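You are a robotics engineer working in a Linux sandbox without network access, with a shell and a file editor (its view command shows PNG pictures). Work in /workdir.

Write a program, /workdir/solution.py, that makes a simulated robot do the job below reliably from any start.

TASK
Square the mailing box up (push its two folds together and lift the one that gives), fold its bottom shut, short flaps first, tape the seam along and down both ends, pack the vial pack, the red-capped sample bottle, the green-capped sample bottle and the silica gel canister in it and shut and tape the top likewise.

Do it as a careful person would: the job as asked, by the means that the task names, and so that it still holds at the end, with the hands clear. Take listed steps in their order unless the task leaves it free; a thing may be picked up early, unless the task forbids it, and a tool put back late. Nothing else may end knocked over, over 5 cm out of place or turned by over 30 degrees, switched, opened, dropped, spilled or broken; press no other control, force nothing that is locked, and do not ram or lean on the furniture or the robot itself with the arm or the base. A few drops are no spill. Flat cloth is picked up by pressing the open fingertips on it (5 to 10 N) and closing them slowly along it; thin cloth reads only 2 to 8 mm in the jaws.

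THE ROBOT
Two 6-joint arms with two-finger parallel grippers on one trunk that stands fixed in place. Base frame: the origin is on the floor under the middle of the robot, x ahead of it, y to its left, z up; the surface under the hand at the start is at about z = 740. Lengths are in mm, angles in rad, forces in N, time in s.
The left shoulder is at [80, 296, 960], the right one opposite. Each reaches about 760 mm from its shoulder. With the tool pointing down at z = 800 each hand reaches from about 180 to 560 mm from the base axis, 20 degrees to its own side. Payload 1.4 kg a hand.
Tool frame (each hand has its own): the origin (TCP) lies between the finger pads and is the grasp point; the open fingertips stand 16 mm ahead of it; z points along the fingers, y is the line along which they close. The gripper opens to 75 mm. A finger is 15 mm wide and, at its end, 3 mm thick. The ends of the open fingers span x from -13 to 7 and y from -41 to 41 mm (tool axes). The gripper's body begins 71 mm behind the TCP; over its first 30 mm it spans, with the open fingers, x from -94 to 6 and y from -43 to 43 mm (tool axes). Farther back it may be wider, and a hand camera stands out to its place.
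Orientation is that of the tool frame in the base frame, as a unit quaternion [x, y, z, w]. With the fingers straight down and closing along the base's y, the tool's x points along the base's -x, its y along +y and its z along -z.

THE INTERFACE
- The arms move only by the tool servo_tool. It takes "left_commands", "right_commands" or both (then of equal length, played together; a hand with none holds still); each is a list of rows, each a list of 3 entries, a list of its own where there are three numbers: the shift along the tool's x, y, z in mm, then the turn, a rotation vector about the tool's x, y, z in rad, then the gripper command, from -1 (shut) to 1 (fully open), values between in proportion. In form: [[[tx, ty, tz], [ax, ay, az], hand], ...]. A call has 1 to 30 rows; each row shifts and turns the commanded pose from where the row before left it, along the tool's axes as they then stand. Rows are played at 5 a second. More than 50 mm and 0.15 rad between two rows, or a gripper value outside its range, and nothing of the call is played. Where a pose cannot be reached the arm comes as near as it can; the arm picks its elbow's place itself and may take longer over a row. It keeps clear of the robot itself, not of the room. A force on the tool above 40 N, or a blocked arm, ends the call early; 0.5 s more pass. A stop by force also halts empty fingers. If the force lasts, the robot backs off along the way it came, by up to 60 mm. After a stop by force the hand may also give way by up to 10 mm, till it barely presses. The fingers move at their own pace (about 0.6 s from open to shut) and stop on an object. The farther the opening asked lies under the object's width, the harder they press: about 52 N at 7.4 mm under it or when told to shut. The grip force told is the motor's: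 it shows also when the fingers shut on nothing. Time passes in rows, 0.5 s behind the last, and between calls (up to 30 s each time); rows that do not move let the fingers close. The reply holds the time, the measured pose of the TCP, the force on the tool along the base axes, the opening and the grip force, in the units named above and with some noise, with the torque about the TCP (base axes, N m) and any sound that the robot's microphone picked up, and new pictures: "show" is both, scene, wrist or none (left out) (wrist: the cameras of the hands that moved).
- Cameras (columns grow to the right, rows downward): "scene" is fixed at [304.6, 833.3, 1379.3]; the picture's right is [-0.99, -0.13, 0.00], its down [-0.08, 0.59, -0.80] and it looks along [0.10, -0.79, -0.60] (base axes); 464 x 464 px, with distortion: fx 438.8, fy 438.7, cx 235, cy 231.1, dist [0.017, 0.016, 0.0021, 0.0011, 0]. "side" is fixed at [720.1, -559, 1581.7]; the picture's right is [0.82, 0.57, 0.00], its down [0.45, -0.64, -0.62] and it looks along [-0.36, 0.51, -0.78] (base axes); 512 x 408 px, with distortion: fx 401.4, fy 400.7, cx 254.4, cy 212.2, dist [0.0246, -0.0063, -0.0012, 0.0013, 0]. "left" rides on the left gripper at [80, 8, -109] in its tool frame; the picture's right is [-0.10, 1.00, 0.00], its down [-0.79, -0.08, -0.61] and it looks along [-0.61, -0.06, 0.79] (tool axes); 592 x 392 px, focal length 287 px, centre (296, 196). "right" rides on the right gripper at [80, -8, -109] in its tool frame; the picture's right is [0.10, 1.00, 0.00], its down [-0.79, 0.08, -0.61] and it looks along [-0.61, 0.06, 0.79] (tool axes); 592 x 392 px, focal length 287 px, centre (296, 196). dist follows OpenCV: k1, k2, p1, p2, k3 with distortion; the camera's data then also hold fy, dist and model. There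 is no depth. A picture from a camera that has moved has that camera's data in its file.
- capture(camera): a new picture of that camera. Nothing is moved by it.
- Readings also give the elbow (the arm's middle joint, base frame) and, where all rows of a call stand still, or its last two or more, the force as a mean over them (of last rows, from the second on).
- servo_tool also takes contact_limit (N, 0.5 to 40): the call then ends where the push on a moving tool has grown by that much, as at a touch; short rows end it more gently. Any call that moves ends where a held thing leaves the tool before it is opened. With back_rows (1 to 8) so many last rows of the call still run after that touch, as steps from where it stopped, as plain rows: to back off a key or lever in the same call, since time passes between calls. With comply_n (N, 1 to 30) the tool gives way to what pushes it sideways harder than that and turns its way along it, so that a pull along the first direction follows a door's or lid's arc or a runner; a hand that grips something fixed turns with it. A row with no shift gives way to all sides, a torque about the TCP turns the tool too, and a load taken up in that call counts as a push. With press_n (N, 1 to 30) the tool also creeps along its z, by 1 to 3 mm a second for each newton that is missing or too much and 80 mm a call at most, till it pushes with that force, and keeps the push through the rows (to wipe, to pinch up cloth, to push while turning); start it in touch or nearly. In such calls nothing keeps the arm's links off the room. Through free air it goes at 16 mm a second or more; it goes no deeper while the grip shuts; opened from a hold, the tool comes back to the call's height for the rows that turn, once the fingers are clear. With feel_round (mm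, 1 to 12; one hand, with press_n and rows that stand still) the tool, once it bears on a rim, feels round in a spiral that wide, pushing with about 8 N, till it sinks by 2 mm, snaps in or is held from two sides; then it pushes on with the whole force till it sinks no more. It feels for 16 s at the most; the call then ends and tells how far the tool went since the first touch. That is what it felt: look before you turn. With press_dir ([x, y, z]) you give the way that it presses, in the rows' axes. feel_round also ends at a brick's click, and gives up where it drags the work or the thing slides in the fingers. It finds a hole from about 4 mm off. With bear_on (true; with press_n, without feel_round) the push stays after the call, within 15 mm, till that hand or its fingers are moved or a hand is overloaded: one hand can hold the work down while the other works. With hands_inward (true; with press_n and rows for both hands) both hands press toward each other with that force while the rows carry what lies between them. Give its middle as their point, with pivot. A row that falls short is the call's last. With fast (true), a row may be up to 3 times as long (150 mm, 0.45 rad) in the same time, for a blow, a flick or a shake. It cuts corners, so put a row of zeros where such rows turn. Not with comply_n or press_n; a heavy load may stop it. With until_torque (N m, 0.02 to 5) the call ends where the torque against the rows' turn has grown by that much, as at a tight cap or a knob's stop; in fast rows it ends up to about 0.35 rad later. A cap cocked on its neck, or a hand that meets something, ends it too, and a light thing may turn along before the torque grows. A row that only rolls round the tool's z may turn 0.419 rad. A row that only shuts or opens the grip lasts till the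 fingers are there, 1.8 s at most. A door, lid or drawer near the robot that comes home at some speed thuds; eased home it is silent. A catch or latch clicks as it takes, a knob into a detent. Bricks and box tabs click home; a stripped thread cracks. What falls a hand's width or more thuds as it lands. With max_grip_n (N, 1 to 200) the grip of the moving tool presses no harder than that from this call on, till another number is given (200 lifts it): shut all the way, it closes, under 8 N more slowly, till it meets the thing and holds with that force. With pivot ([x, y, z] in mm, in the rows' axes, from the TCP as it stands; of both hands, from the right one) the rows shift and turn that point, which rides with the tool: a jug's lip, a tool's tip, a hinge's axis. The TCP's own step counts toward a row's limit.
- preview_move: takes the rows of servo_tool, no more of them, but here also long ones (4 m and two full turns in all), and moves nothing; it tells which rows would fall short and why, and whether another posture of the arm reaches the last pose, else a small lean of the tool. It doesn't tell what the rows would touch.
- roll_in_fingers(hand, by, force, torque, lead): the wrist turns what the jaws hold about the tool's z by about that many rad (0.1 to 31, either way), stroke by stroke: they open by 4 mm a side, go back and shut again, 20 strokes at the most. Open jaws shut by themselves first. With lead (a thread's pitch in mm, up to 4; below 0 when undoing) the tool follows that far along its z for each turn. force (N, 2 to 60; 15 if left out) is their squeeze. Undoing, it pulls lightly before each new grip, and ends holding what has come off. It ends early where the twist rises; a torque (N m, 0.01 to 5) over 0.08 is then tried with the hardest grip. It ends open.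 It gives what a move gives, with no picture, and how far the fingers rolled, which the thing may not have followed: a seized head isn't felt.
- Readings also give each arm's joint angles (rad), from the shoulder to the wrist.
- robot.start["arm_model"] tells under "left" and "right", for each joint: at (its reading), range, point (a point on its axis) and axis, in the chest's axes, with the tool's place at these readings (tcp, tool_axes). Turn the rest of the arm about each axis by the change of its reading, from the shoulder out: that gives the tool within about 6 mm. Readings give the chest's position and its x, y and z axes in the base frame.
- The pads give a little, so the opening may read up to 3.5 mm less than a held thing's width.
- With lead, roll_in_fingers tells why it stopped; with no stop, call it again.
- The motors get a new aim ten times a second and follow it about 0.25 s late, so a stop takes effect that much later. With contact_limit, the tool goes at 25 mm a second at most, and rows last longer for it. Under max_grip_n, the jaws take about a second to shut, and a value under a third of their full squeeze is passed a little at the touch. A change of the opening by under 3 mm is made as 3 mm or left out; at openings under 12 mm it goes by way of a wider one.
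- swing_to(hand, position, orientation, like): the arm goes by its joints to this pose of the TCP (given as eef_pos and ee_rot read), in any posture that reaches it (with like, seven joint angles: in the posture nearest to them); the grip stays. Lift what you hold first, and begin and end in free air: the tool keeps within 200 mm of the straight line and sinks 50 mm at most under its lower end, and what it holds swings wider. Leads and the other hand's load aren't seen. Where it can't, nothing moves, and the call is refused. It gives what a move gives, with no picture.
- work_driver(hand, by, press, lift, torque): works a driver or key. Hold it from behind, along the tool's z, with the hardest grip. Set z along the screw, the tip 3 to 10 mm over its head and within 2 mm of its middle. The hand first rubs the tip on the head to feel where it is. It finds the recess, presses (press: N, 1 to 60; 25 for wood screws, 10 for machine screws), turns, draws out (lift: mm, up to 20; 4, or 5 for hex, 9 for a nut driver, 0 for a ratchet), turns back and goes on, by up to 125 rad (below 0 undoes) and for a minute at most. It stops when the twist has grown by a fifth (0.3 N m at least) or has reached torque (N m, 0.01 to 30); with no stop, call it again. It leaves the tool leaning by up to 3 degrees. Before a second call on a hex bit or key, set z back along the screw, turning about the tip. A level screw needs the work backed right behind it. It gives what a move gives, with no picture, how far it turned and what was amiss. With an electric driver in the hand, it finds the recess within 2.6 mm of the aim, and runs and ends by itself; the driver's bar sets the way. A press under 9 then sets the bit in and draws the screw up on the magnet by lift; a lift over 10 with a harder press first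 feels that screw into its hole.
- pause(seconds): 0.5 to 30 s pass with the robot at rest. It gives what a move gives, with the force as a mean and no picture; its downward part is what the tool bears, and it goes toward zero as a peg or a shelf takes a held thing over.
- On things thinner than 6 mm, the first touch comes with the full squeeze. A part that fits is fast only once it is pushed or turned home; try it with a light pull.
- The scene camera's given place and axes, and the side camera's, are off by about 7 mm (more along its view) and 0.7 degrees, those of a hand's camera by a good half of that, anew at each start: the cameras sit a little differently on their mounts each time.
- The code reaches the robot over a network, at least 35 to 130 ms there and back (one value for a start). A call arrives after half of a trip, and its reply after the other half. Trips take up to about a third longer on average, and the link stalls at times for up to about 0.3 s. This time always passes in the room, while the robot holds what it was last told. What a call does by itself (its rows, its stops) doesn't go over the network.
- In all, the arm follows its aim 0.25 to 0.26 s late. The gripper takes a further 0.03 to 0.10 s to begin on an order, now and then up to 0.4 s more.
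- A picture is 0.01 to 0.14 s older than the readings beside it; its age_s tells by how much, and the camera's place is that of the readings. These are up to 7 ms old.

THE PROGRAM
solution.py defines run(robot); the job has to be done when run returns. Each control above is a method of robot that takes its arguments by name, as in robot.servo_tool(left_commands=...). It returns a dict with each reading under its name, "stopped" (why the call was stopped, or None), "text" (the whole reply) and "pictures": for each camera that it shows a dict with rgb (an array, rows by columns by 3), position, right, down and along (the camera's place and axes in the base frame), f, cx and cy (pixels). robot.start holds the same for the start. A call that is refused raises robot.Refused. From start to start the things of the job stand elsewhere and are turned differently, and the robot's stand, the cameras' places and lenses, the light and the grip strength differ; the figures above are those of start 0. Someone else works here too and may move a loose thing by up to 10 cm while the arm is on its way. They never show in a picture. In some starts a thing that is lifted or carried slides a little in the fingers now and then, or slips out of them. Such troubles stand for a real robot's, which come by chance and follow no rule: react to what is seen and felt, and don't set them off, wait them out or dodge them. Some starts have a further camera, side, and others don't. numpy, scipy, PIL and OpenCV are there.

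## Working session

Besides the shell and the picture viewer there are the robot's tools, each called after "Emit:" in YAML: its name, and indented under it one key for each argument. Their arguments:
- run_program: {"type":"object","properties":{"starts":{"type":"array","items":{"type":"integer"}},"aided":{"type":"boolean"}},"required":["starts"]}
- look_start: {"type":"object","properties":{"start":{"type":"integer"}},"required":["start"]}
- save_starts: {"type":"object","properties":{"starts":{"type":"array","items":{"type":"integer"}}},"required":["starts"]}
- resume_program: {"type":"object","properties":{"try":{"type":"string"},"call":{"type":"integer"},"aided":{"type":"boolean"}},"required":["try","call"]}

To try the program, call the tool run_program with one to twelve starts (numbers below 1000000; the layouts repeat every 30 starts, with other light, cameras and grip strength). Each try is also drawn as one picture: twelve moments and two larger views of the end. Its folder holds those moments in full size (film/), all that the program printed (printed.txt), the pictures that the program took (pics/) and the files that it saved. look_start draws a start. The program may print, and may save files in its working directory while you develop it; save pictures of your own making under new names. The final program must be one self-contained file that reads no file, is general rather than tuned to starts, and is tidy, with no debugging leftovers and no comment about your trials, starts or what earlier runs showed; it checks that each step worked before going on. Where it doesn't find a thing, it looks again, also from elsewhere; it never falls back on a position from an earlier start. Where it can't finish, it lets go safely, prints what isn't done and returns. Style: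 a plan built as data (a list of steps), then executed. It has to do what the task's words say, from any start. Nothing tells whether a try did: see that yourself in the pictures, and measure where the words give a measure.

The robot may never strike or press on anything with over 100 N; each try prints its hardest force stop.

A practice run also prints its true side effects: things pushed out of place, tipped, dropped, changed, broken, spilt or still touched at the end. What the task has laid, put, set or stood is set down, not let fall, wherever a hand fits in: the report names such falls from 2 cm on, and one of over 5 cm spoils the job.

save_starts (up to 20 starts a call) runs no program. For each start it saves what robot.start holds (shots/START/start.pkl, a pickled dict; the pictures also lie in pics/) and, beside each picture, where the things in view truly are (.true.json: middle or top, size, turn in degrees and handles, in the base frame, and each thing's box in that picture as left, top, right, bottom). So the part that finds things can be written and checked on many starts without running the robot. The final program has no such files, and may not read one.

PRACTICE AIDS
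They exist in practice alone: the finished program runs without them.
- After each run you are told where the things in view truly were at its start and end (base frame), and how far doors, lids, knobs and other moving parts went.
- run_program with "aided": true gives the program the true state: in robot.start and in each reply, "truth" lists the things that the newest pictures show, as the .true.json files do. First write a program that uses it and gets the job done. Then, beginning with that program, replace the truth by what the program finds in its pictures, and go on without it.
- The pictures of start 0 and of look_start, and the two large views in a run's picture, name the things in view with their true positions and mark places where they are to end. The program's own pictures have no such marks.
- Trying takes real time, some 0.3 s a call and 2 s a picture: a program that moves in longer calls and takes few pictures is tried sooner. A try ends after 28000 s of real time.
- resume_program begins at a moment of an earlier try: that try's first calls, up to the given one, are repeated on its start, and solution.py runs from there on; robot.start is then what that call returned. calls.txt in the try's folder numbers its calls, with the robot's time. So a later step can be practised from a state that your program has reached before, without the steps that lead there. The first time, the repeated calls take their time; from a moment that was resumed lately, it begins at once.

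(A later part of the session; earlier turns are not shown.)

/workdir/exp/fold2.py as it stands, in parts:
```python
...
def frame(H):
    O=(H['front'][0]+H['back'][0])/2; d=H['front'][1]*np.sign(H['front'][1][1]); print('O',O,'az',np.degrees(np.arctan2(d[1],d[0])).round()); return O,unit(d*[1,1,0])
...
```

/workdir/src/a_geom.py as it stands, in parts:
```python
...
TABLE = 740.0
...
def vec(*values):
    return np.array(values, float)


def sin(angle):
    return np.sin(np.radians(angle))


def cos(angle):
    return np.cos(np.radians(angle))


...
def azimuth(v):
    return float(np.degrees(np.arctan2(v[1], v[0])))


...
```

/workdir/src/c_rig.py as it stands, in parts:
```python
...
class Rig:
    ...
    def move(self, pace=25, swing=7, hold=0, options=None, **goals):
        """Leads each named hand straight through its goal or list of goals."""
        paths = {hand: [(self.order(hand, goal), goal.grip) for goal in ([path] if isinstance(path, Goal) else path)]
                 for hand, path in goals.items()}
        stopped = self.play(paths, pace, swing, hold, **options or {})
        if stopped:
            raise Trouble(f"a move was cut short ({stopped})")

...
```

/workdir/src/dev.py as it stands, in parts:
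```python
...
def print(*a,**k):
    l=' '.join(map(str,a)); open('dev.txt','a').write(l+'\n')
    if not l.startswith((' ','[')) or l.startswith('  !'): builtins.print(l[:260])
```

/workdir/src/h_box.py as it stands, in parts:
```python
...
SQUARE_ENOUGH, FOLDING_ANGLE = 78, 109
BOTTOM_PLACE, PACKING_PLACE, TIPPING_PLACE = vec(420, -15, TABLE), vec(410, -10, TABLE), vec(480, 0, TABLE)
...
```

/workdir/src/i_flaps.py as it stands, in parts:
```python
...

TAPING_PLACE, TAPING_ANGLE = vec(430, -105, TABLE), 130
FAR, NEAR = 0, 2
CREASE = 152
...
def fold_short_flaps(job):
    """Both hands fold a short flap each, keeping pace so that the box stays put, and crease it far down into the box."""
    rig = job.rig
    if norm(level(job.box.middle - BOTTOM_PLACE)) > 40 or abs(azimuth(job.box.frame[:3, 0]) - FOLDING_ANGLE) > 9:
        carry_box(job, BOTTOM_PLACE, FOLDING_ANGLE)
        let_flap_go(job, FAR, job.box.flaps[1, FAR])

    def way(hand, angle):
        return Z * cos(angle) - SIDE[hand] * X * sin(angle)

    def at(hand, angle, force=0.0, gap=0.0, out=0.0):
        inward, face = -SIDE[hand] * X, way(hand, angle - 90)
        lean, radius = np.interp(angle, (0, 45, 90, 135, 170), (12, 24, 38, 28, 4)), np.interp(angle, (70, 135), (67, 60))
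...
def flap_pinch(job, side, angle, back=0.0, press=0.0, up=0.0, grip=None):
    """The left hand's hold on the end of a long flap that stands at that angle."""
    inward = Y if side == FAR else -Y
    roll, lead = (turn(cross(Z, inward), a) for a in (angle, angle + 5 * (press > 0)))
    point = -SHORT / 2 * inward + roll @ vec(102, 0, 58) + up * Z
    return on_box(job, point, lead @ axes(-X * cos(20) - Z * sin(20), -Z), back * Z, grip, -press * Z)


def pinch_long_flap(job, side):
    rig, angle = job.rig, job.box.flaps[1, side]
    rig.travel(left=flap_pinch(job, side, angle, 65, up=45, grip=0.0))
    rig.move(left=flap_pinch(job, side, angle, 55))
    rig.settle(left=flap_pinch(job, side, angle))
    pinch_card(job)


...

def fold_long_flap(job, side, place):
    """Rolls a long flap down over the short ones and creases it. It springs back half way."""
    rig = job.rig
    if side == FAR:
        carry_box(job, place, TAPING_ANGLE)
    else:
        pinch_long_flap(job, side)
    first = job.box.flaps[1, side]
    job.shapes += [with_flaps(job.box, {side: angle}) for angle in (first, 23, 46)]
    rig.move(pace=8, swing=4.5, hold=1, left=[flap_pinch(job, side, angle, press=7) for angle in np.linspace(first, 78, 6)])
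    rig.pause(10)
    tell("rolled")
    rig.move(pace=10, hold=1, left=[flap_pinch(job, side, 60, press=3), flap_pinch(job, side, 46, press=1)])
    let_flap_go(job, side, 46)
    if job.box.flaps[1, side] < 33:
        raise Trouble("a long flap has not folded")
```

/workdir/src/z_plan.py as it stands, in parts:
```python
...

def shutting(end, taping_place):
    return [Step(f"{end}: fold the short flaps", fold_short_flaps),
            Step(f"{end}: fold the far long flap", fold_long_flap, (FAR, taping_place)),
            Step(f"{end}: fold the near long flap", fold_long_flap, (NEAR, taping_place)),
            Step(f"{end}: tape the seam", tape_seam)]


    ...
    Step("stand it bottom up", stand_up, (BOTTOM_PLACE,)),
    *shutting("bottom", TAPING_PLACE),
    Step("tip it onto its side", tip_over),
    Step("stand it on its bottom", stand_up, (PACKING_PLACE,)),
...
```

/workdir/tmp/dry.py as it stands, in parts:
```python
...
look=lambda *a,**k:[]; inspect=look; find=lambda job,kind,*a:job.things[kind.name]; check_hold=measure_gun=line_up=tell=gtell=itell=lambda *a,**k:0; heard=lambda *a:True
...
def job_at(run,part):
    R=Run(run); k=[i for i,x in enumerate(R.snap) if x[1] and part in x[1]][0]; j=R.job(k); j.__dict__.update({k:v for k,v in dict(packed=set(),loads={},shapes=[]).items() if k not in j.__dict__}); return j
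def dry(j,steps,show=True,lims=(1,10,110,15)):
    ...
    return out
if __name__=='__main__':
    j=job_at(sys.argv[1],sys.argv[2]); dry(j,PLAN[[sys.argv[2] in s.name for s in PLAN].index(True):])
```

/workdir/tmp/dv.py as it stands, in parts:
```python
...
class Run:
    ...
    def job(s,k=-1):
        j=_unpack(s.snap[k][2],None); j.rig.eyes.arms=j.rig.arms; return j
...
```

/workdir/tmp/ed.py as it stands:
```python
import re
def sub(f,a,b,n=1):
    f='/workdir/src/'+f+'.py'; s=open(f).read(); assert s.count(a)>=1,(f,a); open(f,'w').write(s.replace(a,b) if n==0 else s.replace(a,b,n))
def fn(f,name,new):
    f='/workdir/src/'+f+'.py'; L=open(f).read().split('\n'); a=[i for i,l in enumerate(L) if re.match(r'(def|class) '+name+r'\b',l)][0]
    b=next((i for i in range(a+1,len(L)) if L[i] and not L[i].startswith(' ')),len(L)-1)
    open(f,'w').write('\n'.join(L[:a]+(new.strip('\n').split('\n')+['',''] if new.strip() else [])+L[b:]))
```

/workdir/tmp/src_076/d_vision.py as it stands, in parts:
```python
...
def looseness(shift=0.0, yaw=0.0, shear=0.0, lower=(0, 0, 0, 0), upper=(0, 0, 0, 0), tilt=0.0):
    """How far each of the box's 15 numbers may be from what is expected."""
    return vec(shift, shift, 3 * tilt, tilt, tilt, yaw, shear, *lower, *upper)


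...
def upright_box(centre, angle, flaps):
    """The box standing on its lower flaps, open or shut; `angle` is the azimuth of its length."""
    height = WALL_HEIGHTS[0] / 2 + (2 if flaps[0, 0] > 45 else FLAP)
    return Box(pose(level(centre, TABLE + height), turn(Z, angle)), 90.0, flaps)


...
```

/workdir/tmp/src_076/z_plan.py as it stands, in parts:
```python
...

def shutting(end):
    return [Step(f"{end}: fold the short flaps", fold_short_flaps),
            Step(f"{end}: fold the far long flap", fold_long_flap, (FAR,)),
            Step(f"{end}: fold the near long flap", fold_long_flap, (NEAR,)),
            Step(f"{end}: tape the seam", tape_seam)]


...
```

View /workdir/tmp/m.png

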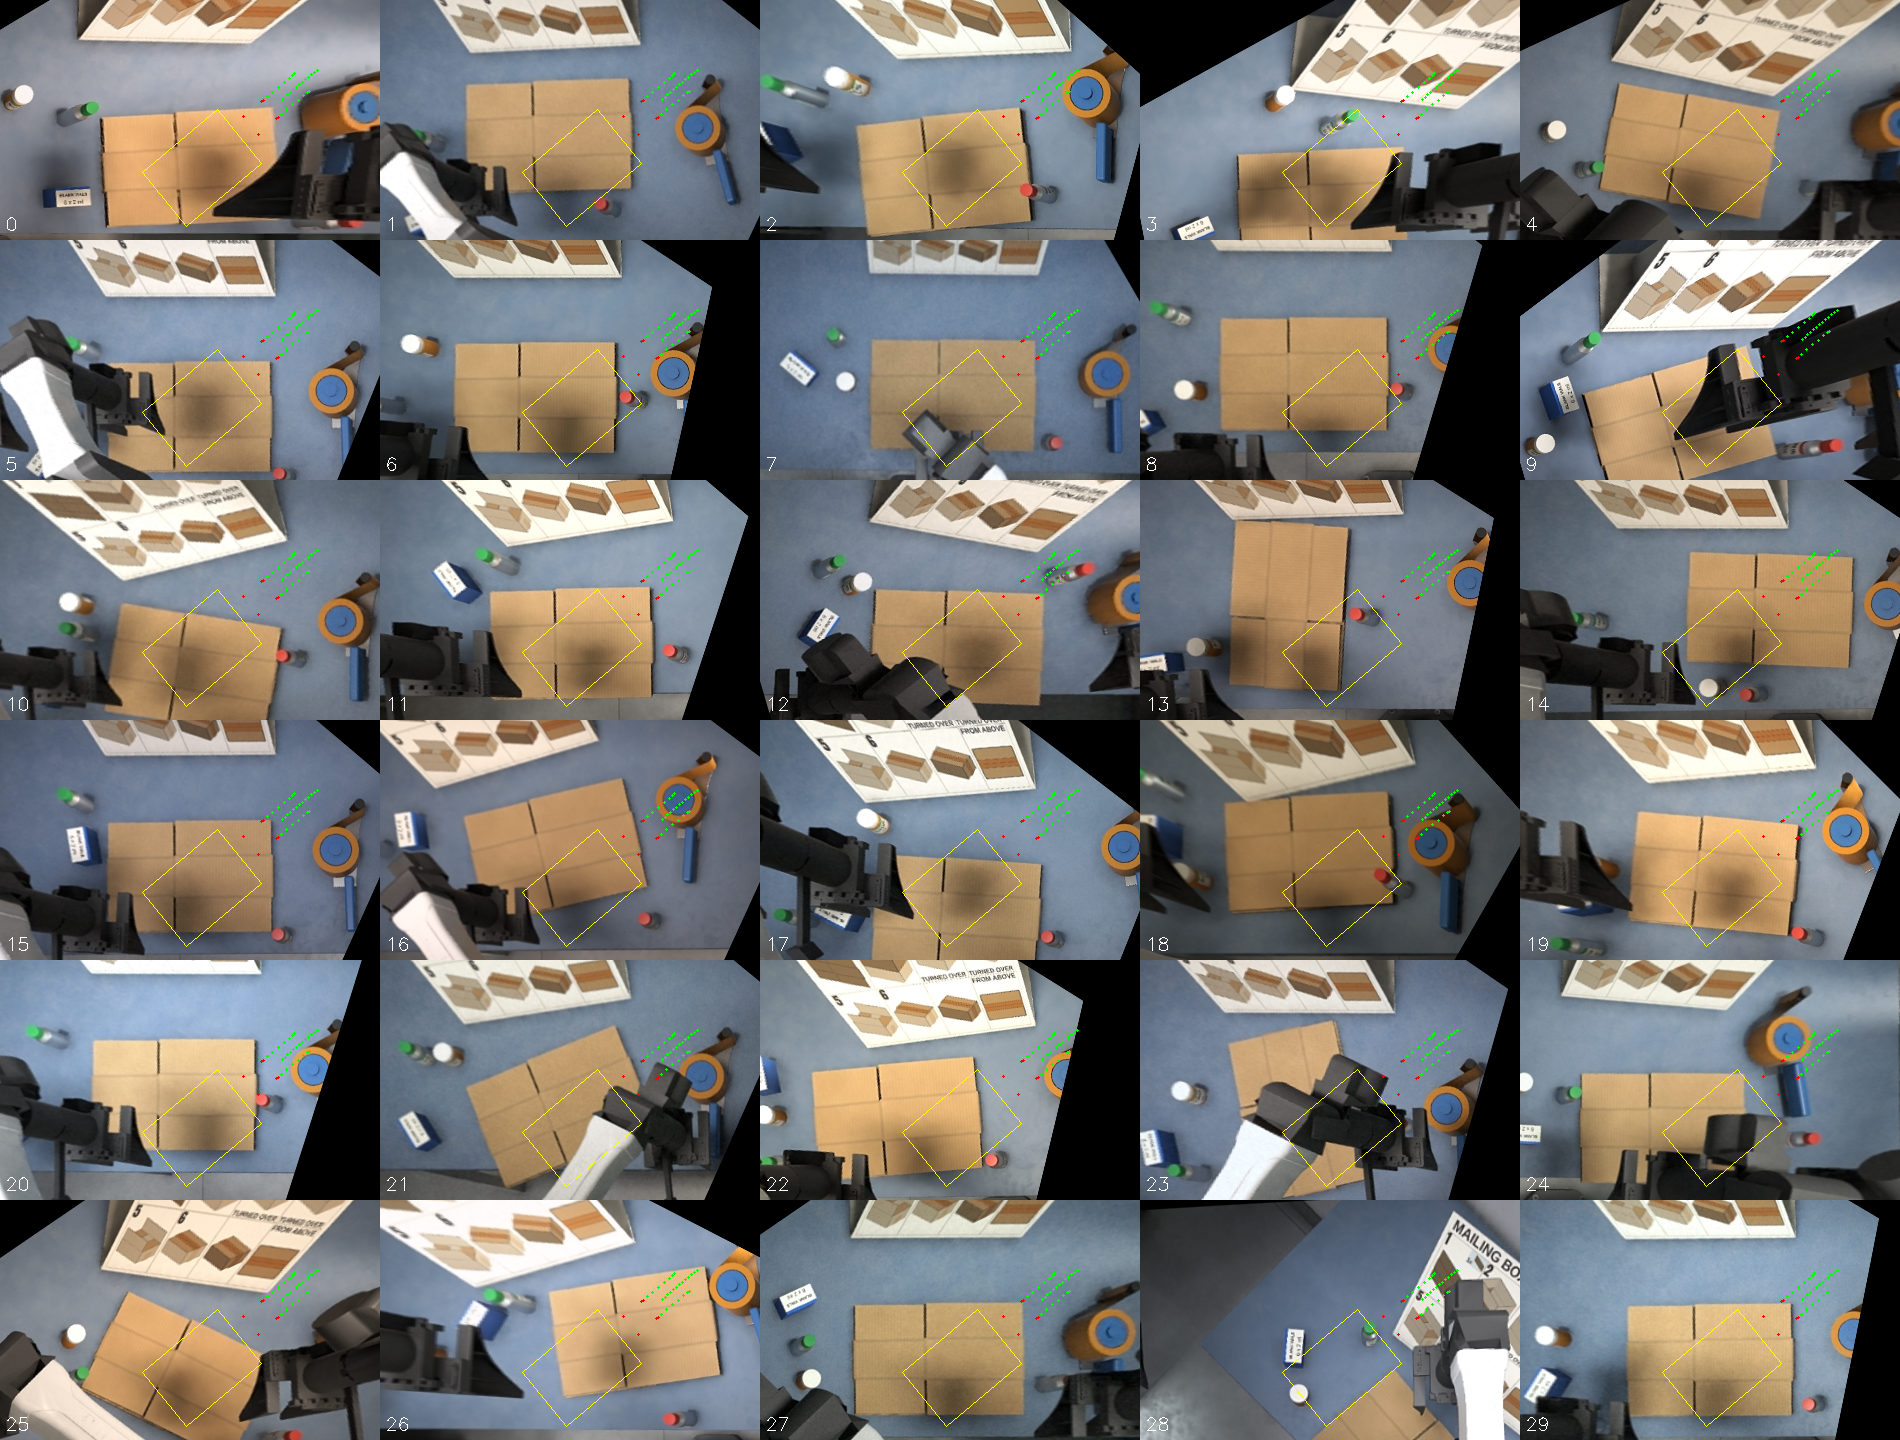

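```bash
cd /workdir && python3 - <<'E'
exec(open('/workdir/tmp/ed.py').read())
fn('i_flaps','carry_box','''
def carry_box(job, side, place, angle):
    """Pinches a long flap and carries the box by it to a new place, just clear of the table. The hand keeps its hold."""
    pinch_long_flap(job, side)
    start, first, path = job.box.middle, azimuth(job.box.frame[:3, 0]), []
    for part, up in ((0, 4), (0.25, 4), (0.5, 4), (0.75, 4), (1, 4), (1, 0)):
        job.box = upright_box(start + (place - start) * part, first + (angle - first) * part, job.box.flaps)
        path.append(flap_pinch(job, side, job.box.flaps[1, side], up=up))
    job.rig.move(pace=12, swing=3.5, hold=2, left=path)
    look(job, looseness(15, 8, 5, upper=(6, 0, 6, 0)), ("right",))
''')
sub('i_flaps','carry_box(job, BOTTOM_PLACE, FOLDING_ANGLE)','carry_box(job, FAR, BOTTOM_PLACE, FOLDING_ANGLE)')
sub('i_flaps','''    if side == FAR:
        carry_box(job, place, TAPING_ANGLE)
    else:
        pinch_long_flap(job, side)
''','''    carry_box(job, side, place, angle)
''')
sub('i_flaps','''def fold_long_flap(job, side, place):
    """Rolls a long flap down over the short ones and creases it. It springs back half way."""''','''def fold_long_flap(job, side, place, angle):
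    """Takes the box to where the hand has room, rolls a long flap down over the short ones and creases it. It springs back half way."""''')
sub('i_flaps','{side: angle}) for angle in (first, 23, 46)]','{side: a}) for a in (first, 23, 46)]')
sub('i_flaps','flap_pinch(job, side, angle, press=7) for angle in np','flap_pinch(job, side, a, press=7) for a in np')
sub('i_flaps','TAPING_PLACE, TAPING_ANGLE = vec(430, -105, TABLE), 130\n','CREASING_PLACE, CREASING_ANGLE = vec(435, -135, TABLE), 115\nTAPING_PLACE, TAPING_ANGLE = vec(430, -105, TABLE), 130\n')
sub('z_plan','def shutting(end, taping_place):','def shutting(end):')
sub('z_plan','(FAR, taping_place)','(FAR, CREASING_PLACE, CREASING_ANGLE)')
sub('z_plan','(NEAR, taping_place)','(NEAR, TAPING_PLACE, TAPING_ANGLE)')
sub('z_plan',', TAPING_PLACE),\n','),\n',0)
E
cat > tmp/u16.py <<'E'
exec(open('tmp/dry.py').read().split("if __name__")[0])
import copy
J={(s,e):job_at(f'76:{s}',e+': fold the far') for s in (3,13,22,7) for e in ('top','bottom')}
for ang,x,y in ((130,430,-105),(126,420,-115),(124,420,-130),(122,420,-140),(120,420,-150),(120,430,-150),(118,425,-165),(115,430,-180)):
    TAPING_ANGLE=ang; TAPING_PLACE=vec(x,y,740); o={}
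    for (s,e),j in J.items():
        j=copy.deepcopy(j); j.rig.eyes.arms=j.rig.arms; r=dry(j,shutting(e)[1:],False,(2,30,100,12))
        for k,b in r.items():
            for kk,v in b.items():
                kk=e[0]+':'+k.split()[-3][:3]+' '+(kk.replace('fold_long_fl','') if 'tape' not in k else kk.split(' ')[0][-1].replace(')','')+kk.split(' ')[1]); o[kk]=min(o.get(kk,999),v)
    print(ang,x,y,'rollx',round(x-cos(ang)*275+sin(ang)*31-55*cos(ang)*.7),o)
E
python3 tmp/u16.py
```

```text
130 430 -105 rollx 655 {'t:far :125l j4': -2, 't:far :125l shelf': 1, 't:nea :125l shelf': -2, 't:nea :125l j4': -5, 't:tap rshelf': -1}
126 420 -115 rollx 629 {'t:far :125l j4': -2, 't:far :125l shelf': 1, 't:nea :125l shelf': -3, 't:nea :125l j4': -4, 't:tap rshelf': 0, 'b:tap arms': 19}
124 420 -130 rollx 621 {'t:far :125l j4': -2, 't:far :125l shelf': 1, 't:nea :125l shelf': 1, 't:nea :125l j4': -1, 't:tap rshelf': 3, 'b:tap arms': 19}
122 420 -140 rollx 612 {'t:far :125l j4': -2, 't:far :125l shelf': 1, 't:tap rshelf': 6, 'b:tap arms': 12, 't:nea :125l shelf': 6, 't:nea :125l j4': 1, 't:tap arms': 27}
120 420 -150 rollx 604 {'t:far :125l j4': -2, 't:far :125l shelf': 1, 't:tap arms': 20, 'b:tap arms': 3, 't:nea :125l shelf': 11, 'b:tap lj4': 1, 't:tap rshelf': 10}
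120 430 -150 rollx 614 {'t:far :125l j4': -2, 't:far :125l shelf': 1, 't:tap arms': 17, 'b:tap arms': -4, 'b:tap lj4': -4}
118 425 -165 rollx 600 {'t:far :125l j4': -2, 't:far :125l shelf': 1, 't:tap arms': 15, 'b:tap lj7': -2, 'b:tap arms': -11, 'b:tap lj4': -13}
115 430 -180 rollx 591 {'t:far :125l j4': -2, 't:far :125l shelf': 1, 't:tap arms': -4, 'b:tap lj7': -27, 'b:tap arms': -37, 'b:tap lj4': -9}
```

```bash
cd /workdir && ls src && wc -l src/*.py && cat bd
```

```text
a_geom.py
b_arm.py
c_rig.py
d_vision.py
dev.py
e_things.py
f_job.py
g_arrange.py
h_box.py
i_flaps.py
j_tape.py
k_pack.py
z_plan.py
  123 src/a_geom.py
  101 src/b_arm.py
  181 src/c_rig.py
  307 src/d_vision.py
  111 src/dev.py
  107 src/e_things.py
  114 src/f_job.py
  223 src/g_arrange.py
  172 src/h_box.py
  133 src/i_flaps.py
  256 src/j_tape.py
   64 src/k_pack.py
   81 src/z_plan.py
 1973 total
#!/usr/bin/env python3
"""bd [final] [run=N[:start] from=namepart|end[#k]] [as=step] [upto=namepart] [x=file only=fn]"""
import sys,glob,pickle,base64,py_compile
A=dict(a.split('=',1) if '=' in a else (a,1) for a in sys.argv[1:])
s=''.join(open(f).read() for f in sorted(glob.glob('/workdir/src/?_*.py')))
if 'final' not in A:
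    s+=open('/workdir/src/dev.py').read()
    if 'x' in A: s+=open(A['x']).read()
    if 'only' in A: s+=f"\nONLY={A['only']!r}\n"
    if 'upto' in A: s+=f"\nUPTO={A['upto']!r}\n"
    if 'run' in A:
        r,*st=A['run'].split(':'); d=glob.glob(f"/workdir/runs/{int(r):03d}_"+(f"start{st[0]}" if st else "*"))[0]; L=pickle.load(open(d+'/log.pkl','rb')); f,*k=A['from'].split('#')
        n,name,st,tr=L['snap'][-1] if f=='end' else [x for x in L['snap'] if x[1] and f in x[1]][int(k[0]) if k else 0]
        name=A.get('as',name)
        print('resume',d.split('/')[-1],n,name,'|',open(d+'/calls.txt').read().split('\n')[n-1][:80])
        s+=f"\nRESUME={base64.b64encode(pickle.dumps((name,st,tr)))!r}\nBASE={n}\n"
open('/workdir/solution.py','w').write(s); py_compile.compile('/workdir/solution.py',doraise=True)
```

```bash
cd /workdir && cat src/a_geom.py src/b_arm.py src/c_rig.py
```

```text
"""Set up a mailing box, tape its bottom, pack four things into it, and shut and tape its top.

Lengths are in mm, forces in N and angles in degrees; joint angles alone are in rad. Poses are 4 x 4 matrices.
"""
import re
from collections import namedtuple
from contextlib import suppress
from dataclasses import dataclass, field, replace

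import cv2
import numpy as np
from scipy.spatial.transform import Rotation

TABLE = 740.0
HANDS = ("left", "right")
SIDE = {"left": 1, "right": -1}
X, Y, Z = np.eye(3)


class Trouble(Exception):
    """A step did not work."""


# ---------------------------------------------------------------- geometry

def vec(*values):
    return np.array(values, float)


def sin(angle):
    return np.sin(np.radians(angle))


def cos(angle):
    return np.cos(np.radians(angle))


def norm(v):
    return float(np.linalg.norm(v))


def unit(v):
    return v / norm(v)


def cross(a, b):
    return vec(a[1] * b[2] - a[2] * b[1], a[2] * b[0] - a[0] * b[2], a[0] * b[1] - a[1] * b[0])


def heading(angle):
    return vec(cos(angle), sin(angle), 0)


def azimuth(v):
    return float(np.degrees(np.arctan2(v[1], v[0])))


def wrap(angle, period=360):
    return (angle + period / 2) % period - period / 2


def level(p, z=0.0):
    return vec(p[0], p[1], z)


def turn(axis, angle=1.0):
    """Rotation matrix for the rotation vector axis * angle."""
    size = norm(axis) * angle
    if abs(size) < 1e-9:
        return np.eye(3)
    x, y, z = unit(axis)
    k = np.array([[0, -z, y], [z, 0, -x], [-y, x, 0]])
    return np.eye(3) + sin(size) * k + (1 - cos(size)) * k @ k


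def rotvec(rotation):
    return np.degrees(Rotation.from_matrix(rotation).as_rotvec())


def axes(z, x):
    """Rotation whose z axis is z and whose x axis lies as near to x as it can."""
    z = unit(z)
    x = unit(x - z * (x @ z))
    return np.array([x, cross(z, x), z]).T


def pose(place, rotation=np.eye(3)):
    result = np.eye(4)
    result[:3, :3], result[:3, 3] = rotation, place
    return result


def inverse(frame):
    return pose(-frame[:3, :3].T @ frame[:3, 3], frame[:3, :3].T)


def carry(frame, points):
    return points @ frame[:3, :3].T + frame[:3, 3]


def nudge(twist):
    return pose(twist[:3], turn(twist[3:]))


def gap_between(a, b):
    """The shift and the turn, along a's axes, that lead from pose a to pose b."""
    step = inverse(a) @ b
    return np.r_[step[:3, 3], rotvec(step[:3, :3])]


def shifted(frame, shift):
    return pose(frame[:3, 3] + shift, frame[:3, :3])


def blend(a, b, part):
    return a @ nudge(gap_between(a, b) * part)


def beads(a, b, radius, count):
    """A row of balls (x, y, z, radius) from a to b."""
    return np.c_[np.linspace(a, b, count), np.full(count, radius)]


# ---------------------------------------------------------------- one arm

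class Arm:
    """Kinematics of an arm, and the errors that lie between its readings and its true pose."""
    LOW = np.radians([-148, -88, 2, -88, -88, -118])
    HIGH = np.radians([148, 118, 175, 88, 88, 118])
    STIFFNESS = vec(80, 80, 80, 10, 10, 10)
    UPPER, FORE, BEND = 264.0, np.hypot(245, 60), np.arctan2(60, 245)

    def __init__(self, hand):
        self.base = vec(60, 300 * SIDE[hand], 959.8)
        self.errors = np.zeros(12)

    def chain(self, q):
        """The tool's pose, a point on each joint's axis, and those axes."""
        out = vec(np.cos(q[0]), np.sin(q[0]), 0)
        across = cross(Z, out)

        def way(pitch):
            return out * np.cos(pitch) - Z * np.sin(pitch)

        shoulder = self.base + 20 * out
        elbow = shoulder + self.UPPER * way(q[1] - np.pi / 2)
        slope = q[1] + q[2] - np.pi / 2
        joint = elbow + self.FORE * way(slope - self.BEND)
        ahead, under = way(slope + q[3]), way(slope + q[3] + np.pi / 2)
        wrist = joint + 74 * ahead
        z = ahead * np.cos(q[4]) + across * np.sin(q[4])
        x = under * np.cos(q[5]) + cross(z, under) * np.sin(q[5])
        tool = pose(wrist + 166.3 * z + 44 * x, np.array([x, cross(z, x), z]).T)
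        return (tool, np.array([self.base, shoulder, elbow, joint, wrist, wrist]),
                np.array([Z, across, across, across, -under, z]))

    def tool(self, q):
        return self.chain(q)[0]

    def solve(self, tool):
        """Joint angles for a pose, and by how far it lies within reach."""
        x, z = tool[:3, 0], tool[:3, 2]
        wrist = tool[:3, 3] - 166.3 * z - 44 * x - self.base
        swing = np.arctan2(wrist[1], wrist[0])
        out = vec(np.cos(swing), np.sin(swing), 0)
        pitch = np.arctan2(-z[2], z @ out)
        under = -out * np.sin(pitch) - Z * np.cos(pitch)
        far, high = wrist @ out - 20 - 74 * np.cos(pitch), wrist[2] + 74 * np.sin(pitch)
        span, a, b = np.hypot(far, high), self.UPPER, self.FORE
        lift = np.arctan2(far, high) - np.arccos(np.clip((a * a + span * span - b * b) / (2 * a * span), -1, 1))
        bend = np.arccos(np.clip((span * span - a * a - b * b) / (2 * a * b), -1, 1)) + self.BEND
        yaw = np.arcsin(np.clip(z @ cross(Z, out), -1, 1))
        roll = np.arctan2(cross(under, x) @ z, under @ x)
        return vec(swing, lift, bend, pitch - lift - bend + np.pi / 2, yaw, roll), a + b - span

    def slack(self, tool):
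        q, spare = self.solve(tool)
        return np.r_[np.degrees(np.minimum(q - self.LOW, self.HIGH - q)), spare]

    def reachable(self, tool, least=2.5):
        """The nearest pose that keeps a little way from the joints' ends."""
        weights = vec(1, 1, 1, 1.15, 1.15, 1.15)
        for _ in range(25):
            slack = self.slack(tool)
            worst = int(np.argmin(slack))
            if slack[worst] >= least - 0.05:
                break
            slope = vec(*[self.slack(tool @ nudge(e * weights * 0.01))[worst] - slack[worst] for e in np.eye(6)]) / 0.01
            step = slope * (least - slack[worst]) / (slope @ slope + 1e-6)
            tool = tool @ nudge(step * weights * min(1, 15 / (norm(step) + 1e-9)))
        return tool

    def footing(self, errors):
        return pose(self.base) @ nudge(errors[6:12]) @ pose(-self.base)

    def true_pose(self, reading, errors=None):
        errors = self.errors if errors is None else errors
        q = self.solve(reading)[0]
        return self.footing(errors) @ self.tool(q + np.radians(errors[:6])) @ inverse(self.tool(q)) @ reading

    def order(self, tool, force=np.zeros(3), at=None, torque=np.zeros(3)):
        """The pose to command so that the tool truly stands at `tool` while it exerts that force and torque."""
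        tool = inverse(self.footing(self.errors)) @ tool
        q = self.solve(tool)[0]
        plain, points, joint_axes = self.chain(q)
        lever = (tool[:3, 3] if at is None else at) - points
        load = np.cross(joint_axes, lever) @ force / 1000 + joint_axes @ torque
        return self.tool(q + load / self.STIFFNESS - np.radians(self.errors[:6])) @ inverse(plain) @ tool

    def balls(self, tool, width):
        """Balls that cover the arm and its hand."""
        q = self.solve(tool)[0]
        _, shoulder, elbow, joint, wrist, _ = self.chain(q)[1]
        parts = [beads(shoulder, elbow, 55, 7), beads(elbow, joint, 70, 6), beads(joint, wrist, 52, 3),
                 beads(wrist, carry(tool, vec(-44, 0, -110)), 48, 3),
                 beads(carry(tool, vec(0, 0, -125)), carry(tool, vec(80, 0, -109)), 24, 4)]
        for side in (-1, 1):
            y = side * (width / 2 + 5)
            for a, b, radius in ((vec(-3, y, 8), vec(-10, y, -70), 14), (vec(-15, y, -5), vec(-75, y, -70), 18),
                                 (vec(-75, 30 * side, -88), vec(-10, 30 * side, -88), 30)):
                parts.append(beads(carry(tool, a), carry(tool, b), radius, 5))
        return np.vstack(parts)


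# ---------------------------------------------------------------- both arms

NONE = np.zeros(3)
DOWN = np.diag([-1.0, 1.0, -1.0])
SHUT, OPEN = -1.0, 1.0
FELL_SHORT = "out of reach"
Goal = namedtuple("Goal", "tool grip force at torque", defaults=(None, NONE, None, NONE))
Goal.__doc__ = "A true pose of the tool, its grip (None: as it is), and the force that it is to exert at a point."


def opening(width):
    return float(np.clip(width / 37.5 - 1, SHUT, OPEN))


def touching(point, rotation, tip, grip=None, force=NONE):
    """The goal that has the hand's point `tip` at `point`, and pushes there."""
    return Goal(pose(point - rotation @ tip, rotation), grip, force, point)


def gazing(hand, eye, target, roll=0.0):
    """The goal that has the hand's camera at `eye` and the target in the part of its picture that is free."""
    back = level(vec(60, 300 * SIDE[hand], 0) - eye)
    rotation = axes(target - eye, back + 0.3 * norm(back) * Z) @ turn(Z, roll) @ turn(Y, 17)
    return touching(eye, rotation, vec(80, 8 * SIDE[hand], -109))


class Rig:
    """Moves the arms to true poses, and keeps what the robot last told."""

    def __init__(self, robot):
        self.robot, self.reply, self.heard = robot, robot.start, []
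        self.arms = {hand: Arm(hand) for hand in HANDS}
        self.eyes = Eyes(self.arms)
        self.pictures = dict(robot.start["pictures"])
        self.fixed = [name for name in ("scene", "side") if name in self.pictures]
        self.mounts = {hand: inverse(self.reading(hand)) @ camera_pose(self.pictures[hand]) for hand in HANDS}
        self.aim = {hand: self.reading(hand) for hand in HANDS}
        self.grip = {hand: opening(self.width(hand)) for hand in HANDS}
        self.adrift, self.held = set(), np.zeros((0, 4))

    def call(self, control, **arguments):
        try:
            reply = getattr(self.robot, control)(**arguments)
        except self.robot.Refused as reason:
            raise Trouble(f"the robot refused a move ({reason})") from None
        if "left_eef_pos" in reply:
            self.reply = reply
        self.heard += [line for line in reply["text"].split("\n") if line.startswith("heard")]
        return reply

    def reading(self, hand):
        return pose(self.reply[hand + "_eef_pos"], Rotation.from_quat(self.reply[hand + "_ee_rot"]).as_matrix())

    def tool(self, hand):
        return self.arms[hand].true_pose(self.reading(hand))

    def point(self, hand, tip=NONE):
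        return carry(self.tool(hand), tip)

    def width(self, hand):
        return self.reply[hand + "_width"]

    def outlook(self, name):
        """The camera's last picture, placed where the camera stands now: it tells what a new one would cover."""
        balls = np.vstack([self.arms[hand].balls(self.tool(hand), self.width(hand)) for hand in HANDS if hand != name] + [self.load()])
        view = View(name, self.pictures[name], self.reading(name) if name in HANDS else None, balls)
        if name in HANDS:
            view.frame = view.given = view.reading @ self.mounts[name]
            view.hide_gripper(self.width(name))
        view.frame = self.eyes.camera(view)
        return view

    def view(self, name):
        self.pictures[name] = self.call("capture", camera=name)["pictures"][name]
        if name in HANDS:
            self.mounts[name] = inverse(self.reading(name)) @ camera_pose(self.pictures[name])
        return self.outlook(name)

    def load(self):
        """Balls that cover what the right hand holds."""
        return np.c_[carry(self.tool("right"), self.held[:, :3]), self.held[:, 3]]

    def within_reach(self, hand, tool, least=5):
        """The pose, leant outward about the grasp point as far as the arm needs."""
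        axis = unit(cross(level(tool[:3, 3] - self.arms[hand].base), Z))
        poses = [pose(tool[:3, 3], turn(axis, lean) @ tool[:3, :3]) for lean in range(0, 61, 2)]
        return max(poses, key=lambda p: min(self.slack(hand, Goal(p)), least))

    def slack(self, hand, goal):
        return self.arms[hand].slack(self.order(hand, goal)).min()

    def order(self, hand, goal):
        return self.arms[hand].order(goal.tool, goal.force, goal.at, goal.torque)

    def rows(self, starts, ends, pace, swing):
        """Commanded poses, one dict for each row, that lead the hands straight from starts to ends."""
        gaps = [gap_between(starts[hand], ends[hand]) for hand in ends]
        count = int(max(max(norm(gap[:3]) / pace, norm(gap[3:]) / swing) for gap in gaps) + 0.999) or 1
        for count in count * 2 ** np.arange(4):
            rows = [{hand: self.arms[hand].reachable(blend(starts[hand], ends[hand], (i + 1) / count)) for hand in ends}
                    for i in range(count)]
            gaps = np.array([gap_between(a[hand], b[hand]) for a, b in zip([starts] + rows, rows) for hand in ends])
            if np.linalg.norm(gaps[:, :3], axis=1).max() < 49.5 and np.linalg.norm(gaps[:, 3:], axis=1).max() < 8.5:
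                return rows
        raise Trouble("a path leaves the arm's reach")

    def play(self, paths, pace, swing, hold, **options):
        """paths: for each hand a list of (commanded pose, grip). Returns why the robot stopped early, if it did."""
        now, grips, table = {hand: self.aim[hand] for hand in paths}, dict(self.grip), []
        for i in range(max(map(len, paths.values()))):
            stage = {hand: path[min(i, len(path) - 1)] for hand, path in paths.items()}
            grips = {hand: grips[hand] if grip is None else grip for hand, (_, grip) in stage.items()}
            table += [(row, grips) for row in self.rows(now, {hand: s[0] for hand, s in stage.items()}, pace, swing)]
            now = table[-1][0]
        table += table[-1:] * hold
        for first in range(0, len(table), 30):
            commands = {hand + "_commands": [] for hand in paths}
            for row, grips in table[first:first + 30]:
                for hand in paths:
                    step = gap_between(self.aim[hand], row[hand])
                    commands[hand + "_commands"].append([step[:3].tolist(), np.radians(step[3:]).tolist(), float(grips[hand])])
                    self.aim[hand], self.grip[hand] = row[hand], grips[hand]
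            try:
                reply = self.call("servo_tool", **commands, **options)
            except Trouble:
                self.lose_aim()
                raise
            if reply["stopped"]:
                self.lose_aim()
                return reply["stopped"]
            misses = re.findall(r"short by ([\d.]+) mm and ([\d.]+) rad", reply["text"])
            if misses:
                self.adrift |= set(paths)
            if sum(float(shift) + 100 * float(swing) for shift, swing in misses) > 25:
                return FELL_SHORT
        return None

    def lose_aim(self):
        self.aim, self.adrift = {hand: self.reading(hand) for hand in HANDS}, set(HANDS)

    def move(self, pace=25, swing=7, hold=0, options=None, **goals):
        """Leads each named hand straight through its goal or list of goals."""
        paths = {hand: [(self.order(hand, goal), goal.grip) for goal in ([path] if isinstance(path, Goal) else path)]
                 for hand, path in goals.items()}
        stopped = self.play(paths, pace, swing, hold, **options or {})
        if stopped:
            raise Trouble(f"a move was cut short ({stopped})")

    def travel(self, pace=40, **goals):
        """Takes each named hand through free air to its goal, turning all joints evenly."""
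        paths = {}
        for hand, goal in goals.items():
            arm = self.arms[hand]
            end = arm.reachable(self.order(hand, goal))
            first, last = arm.solve(self.aim[hand])[0], arm.solve(end)[0]
            paths[hand] = [(arm.tool(q), goal.grip) for q in np.linspace(first, last, 7)[1:-1]] + [(end, goal.grip)]
        stopped = self.play(paths, pace, 8.2, 0)
        if stopped not in (None, FELL_SHORT):
            raise Trouble(f"a move was cut short ({stopped})")
        for hand in sorted(self.adrift & set(goals)):
            self.aim[hand] = end = paths[hand][-1][0]
            self.call("swing_to", hand=hand, position=end[:3, 3].tolist(), like=list(self.reply[hand + "_joint angles"]),
                      orientation=Rotation.from_matrix(end[:3, :3]).as_quat().tolist())
            self.adrift.discard(hand)

    def settle(self, tolerance=2.0, **goals):
        """Moves to the goals in free air and takes out what the joints' friction and sag leave."""
        self.move(pace=15, hold=1, **goals)
        for _ in range(2):
            misses = {hand: gap_between(self.tool(hand), goal.tool) for hand, goal in goals.items()}
            if all(norm(miss[:3]) < tolerance for miss in misses.values()):
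                break
            self.play({hand: [(self.aim[hand] @ nudge(np.clip(miss * 0.85, -10, 10)), None)] for hand, miss in misses.items()}, 10, 4, 1)

    def set_grip(self, hand, grip, **options):
        self.play({hand: [(self.aim[hand], grip)]}, 25, 7, 2, **options)

    def pause(self, seconds):
        self.call("pause", seconds=seconds)
```

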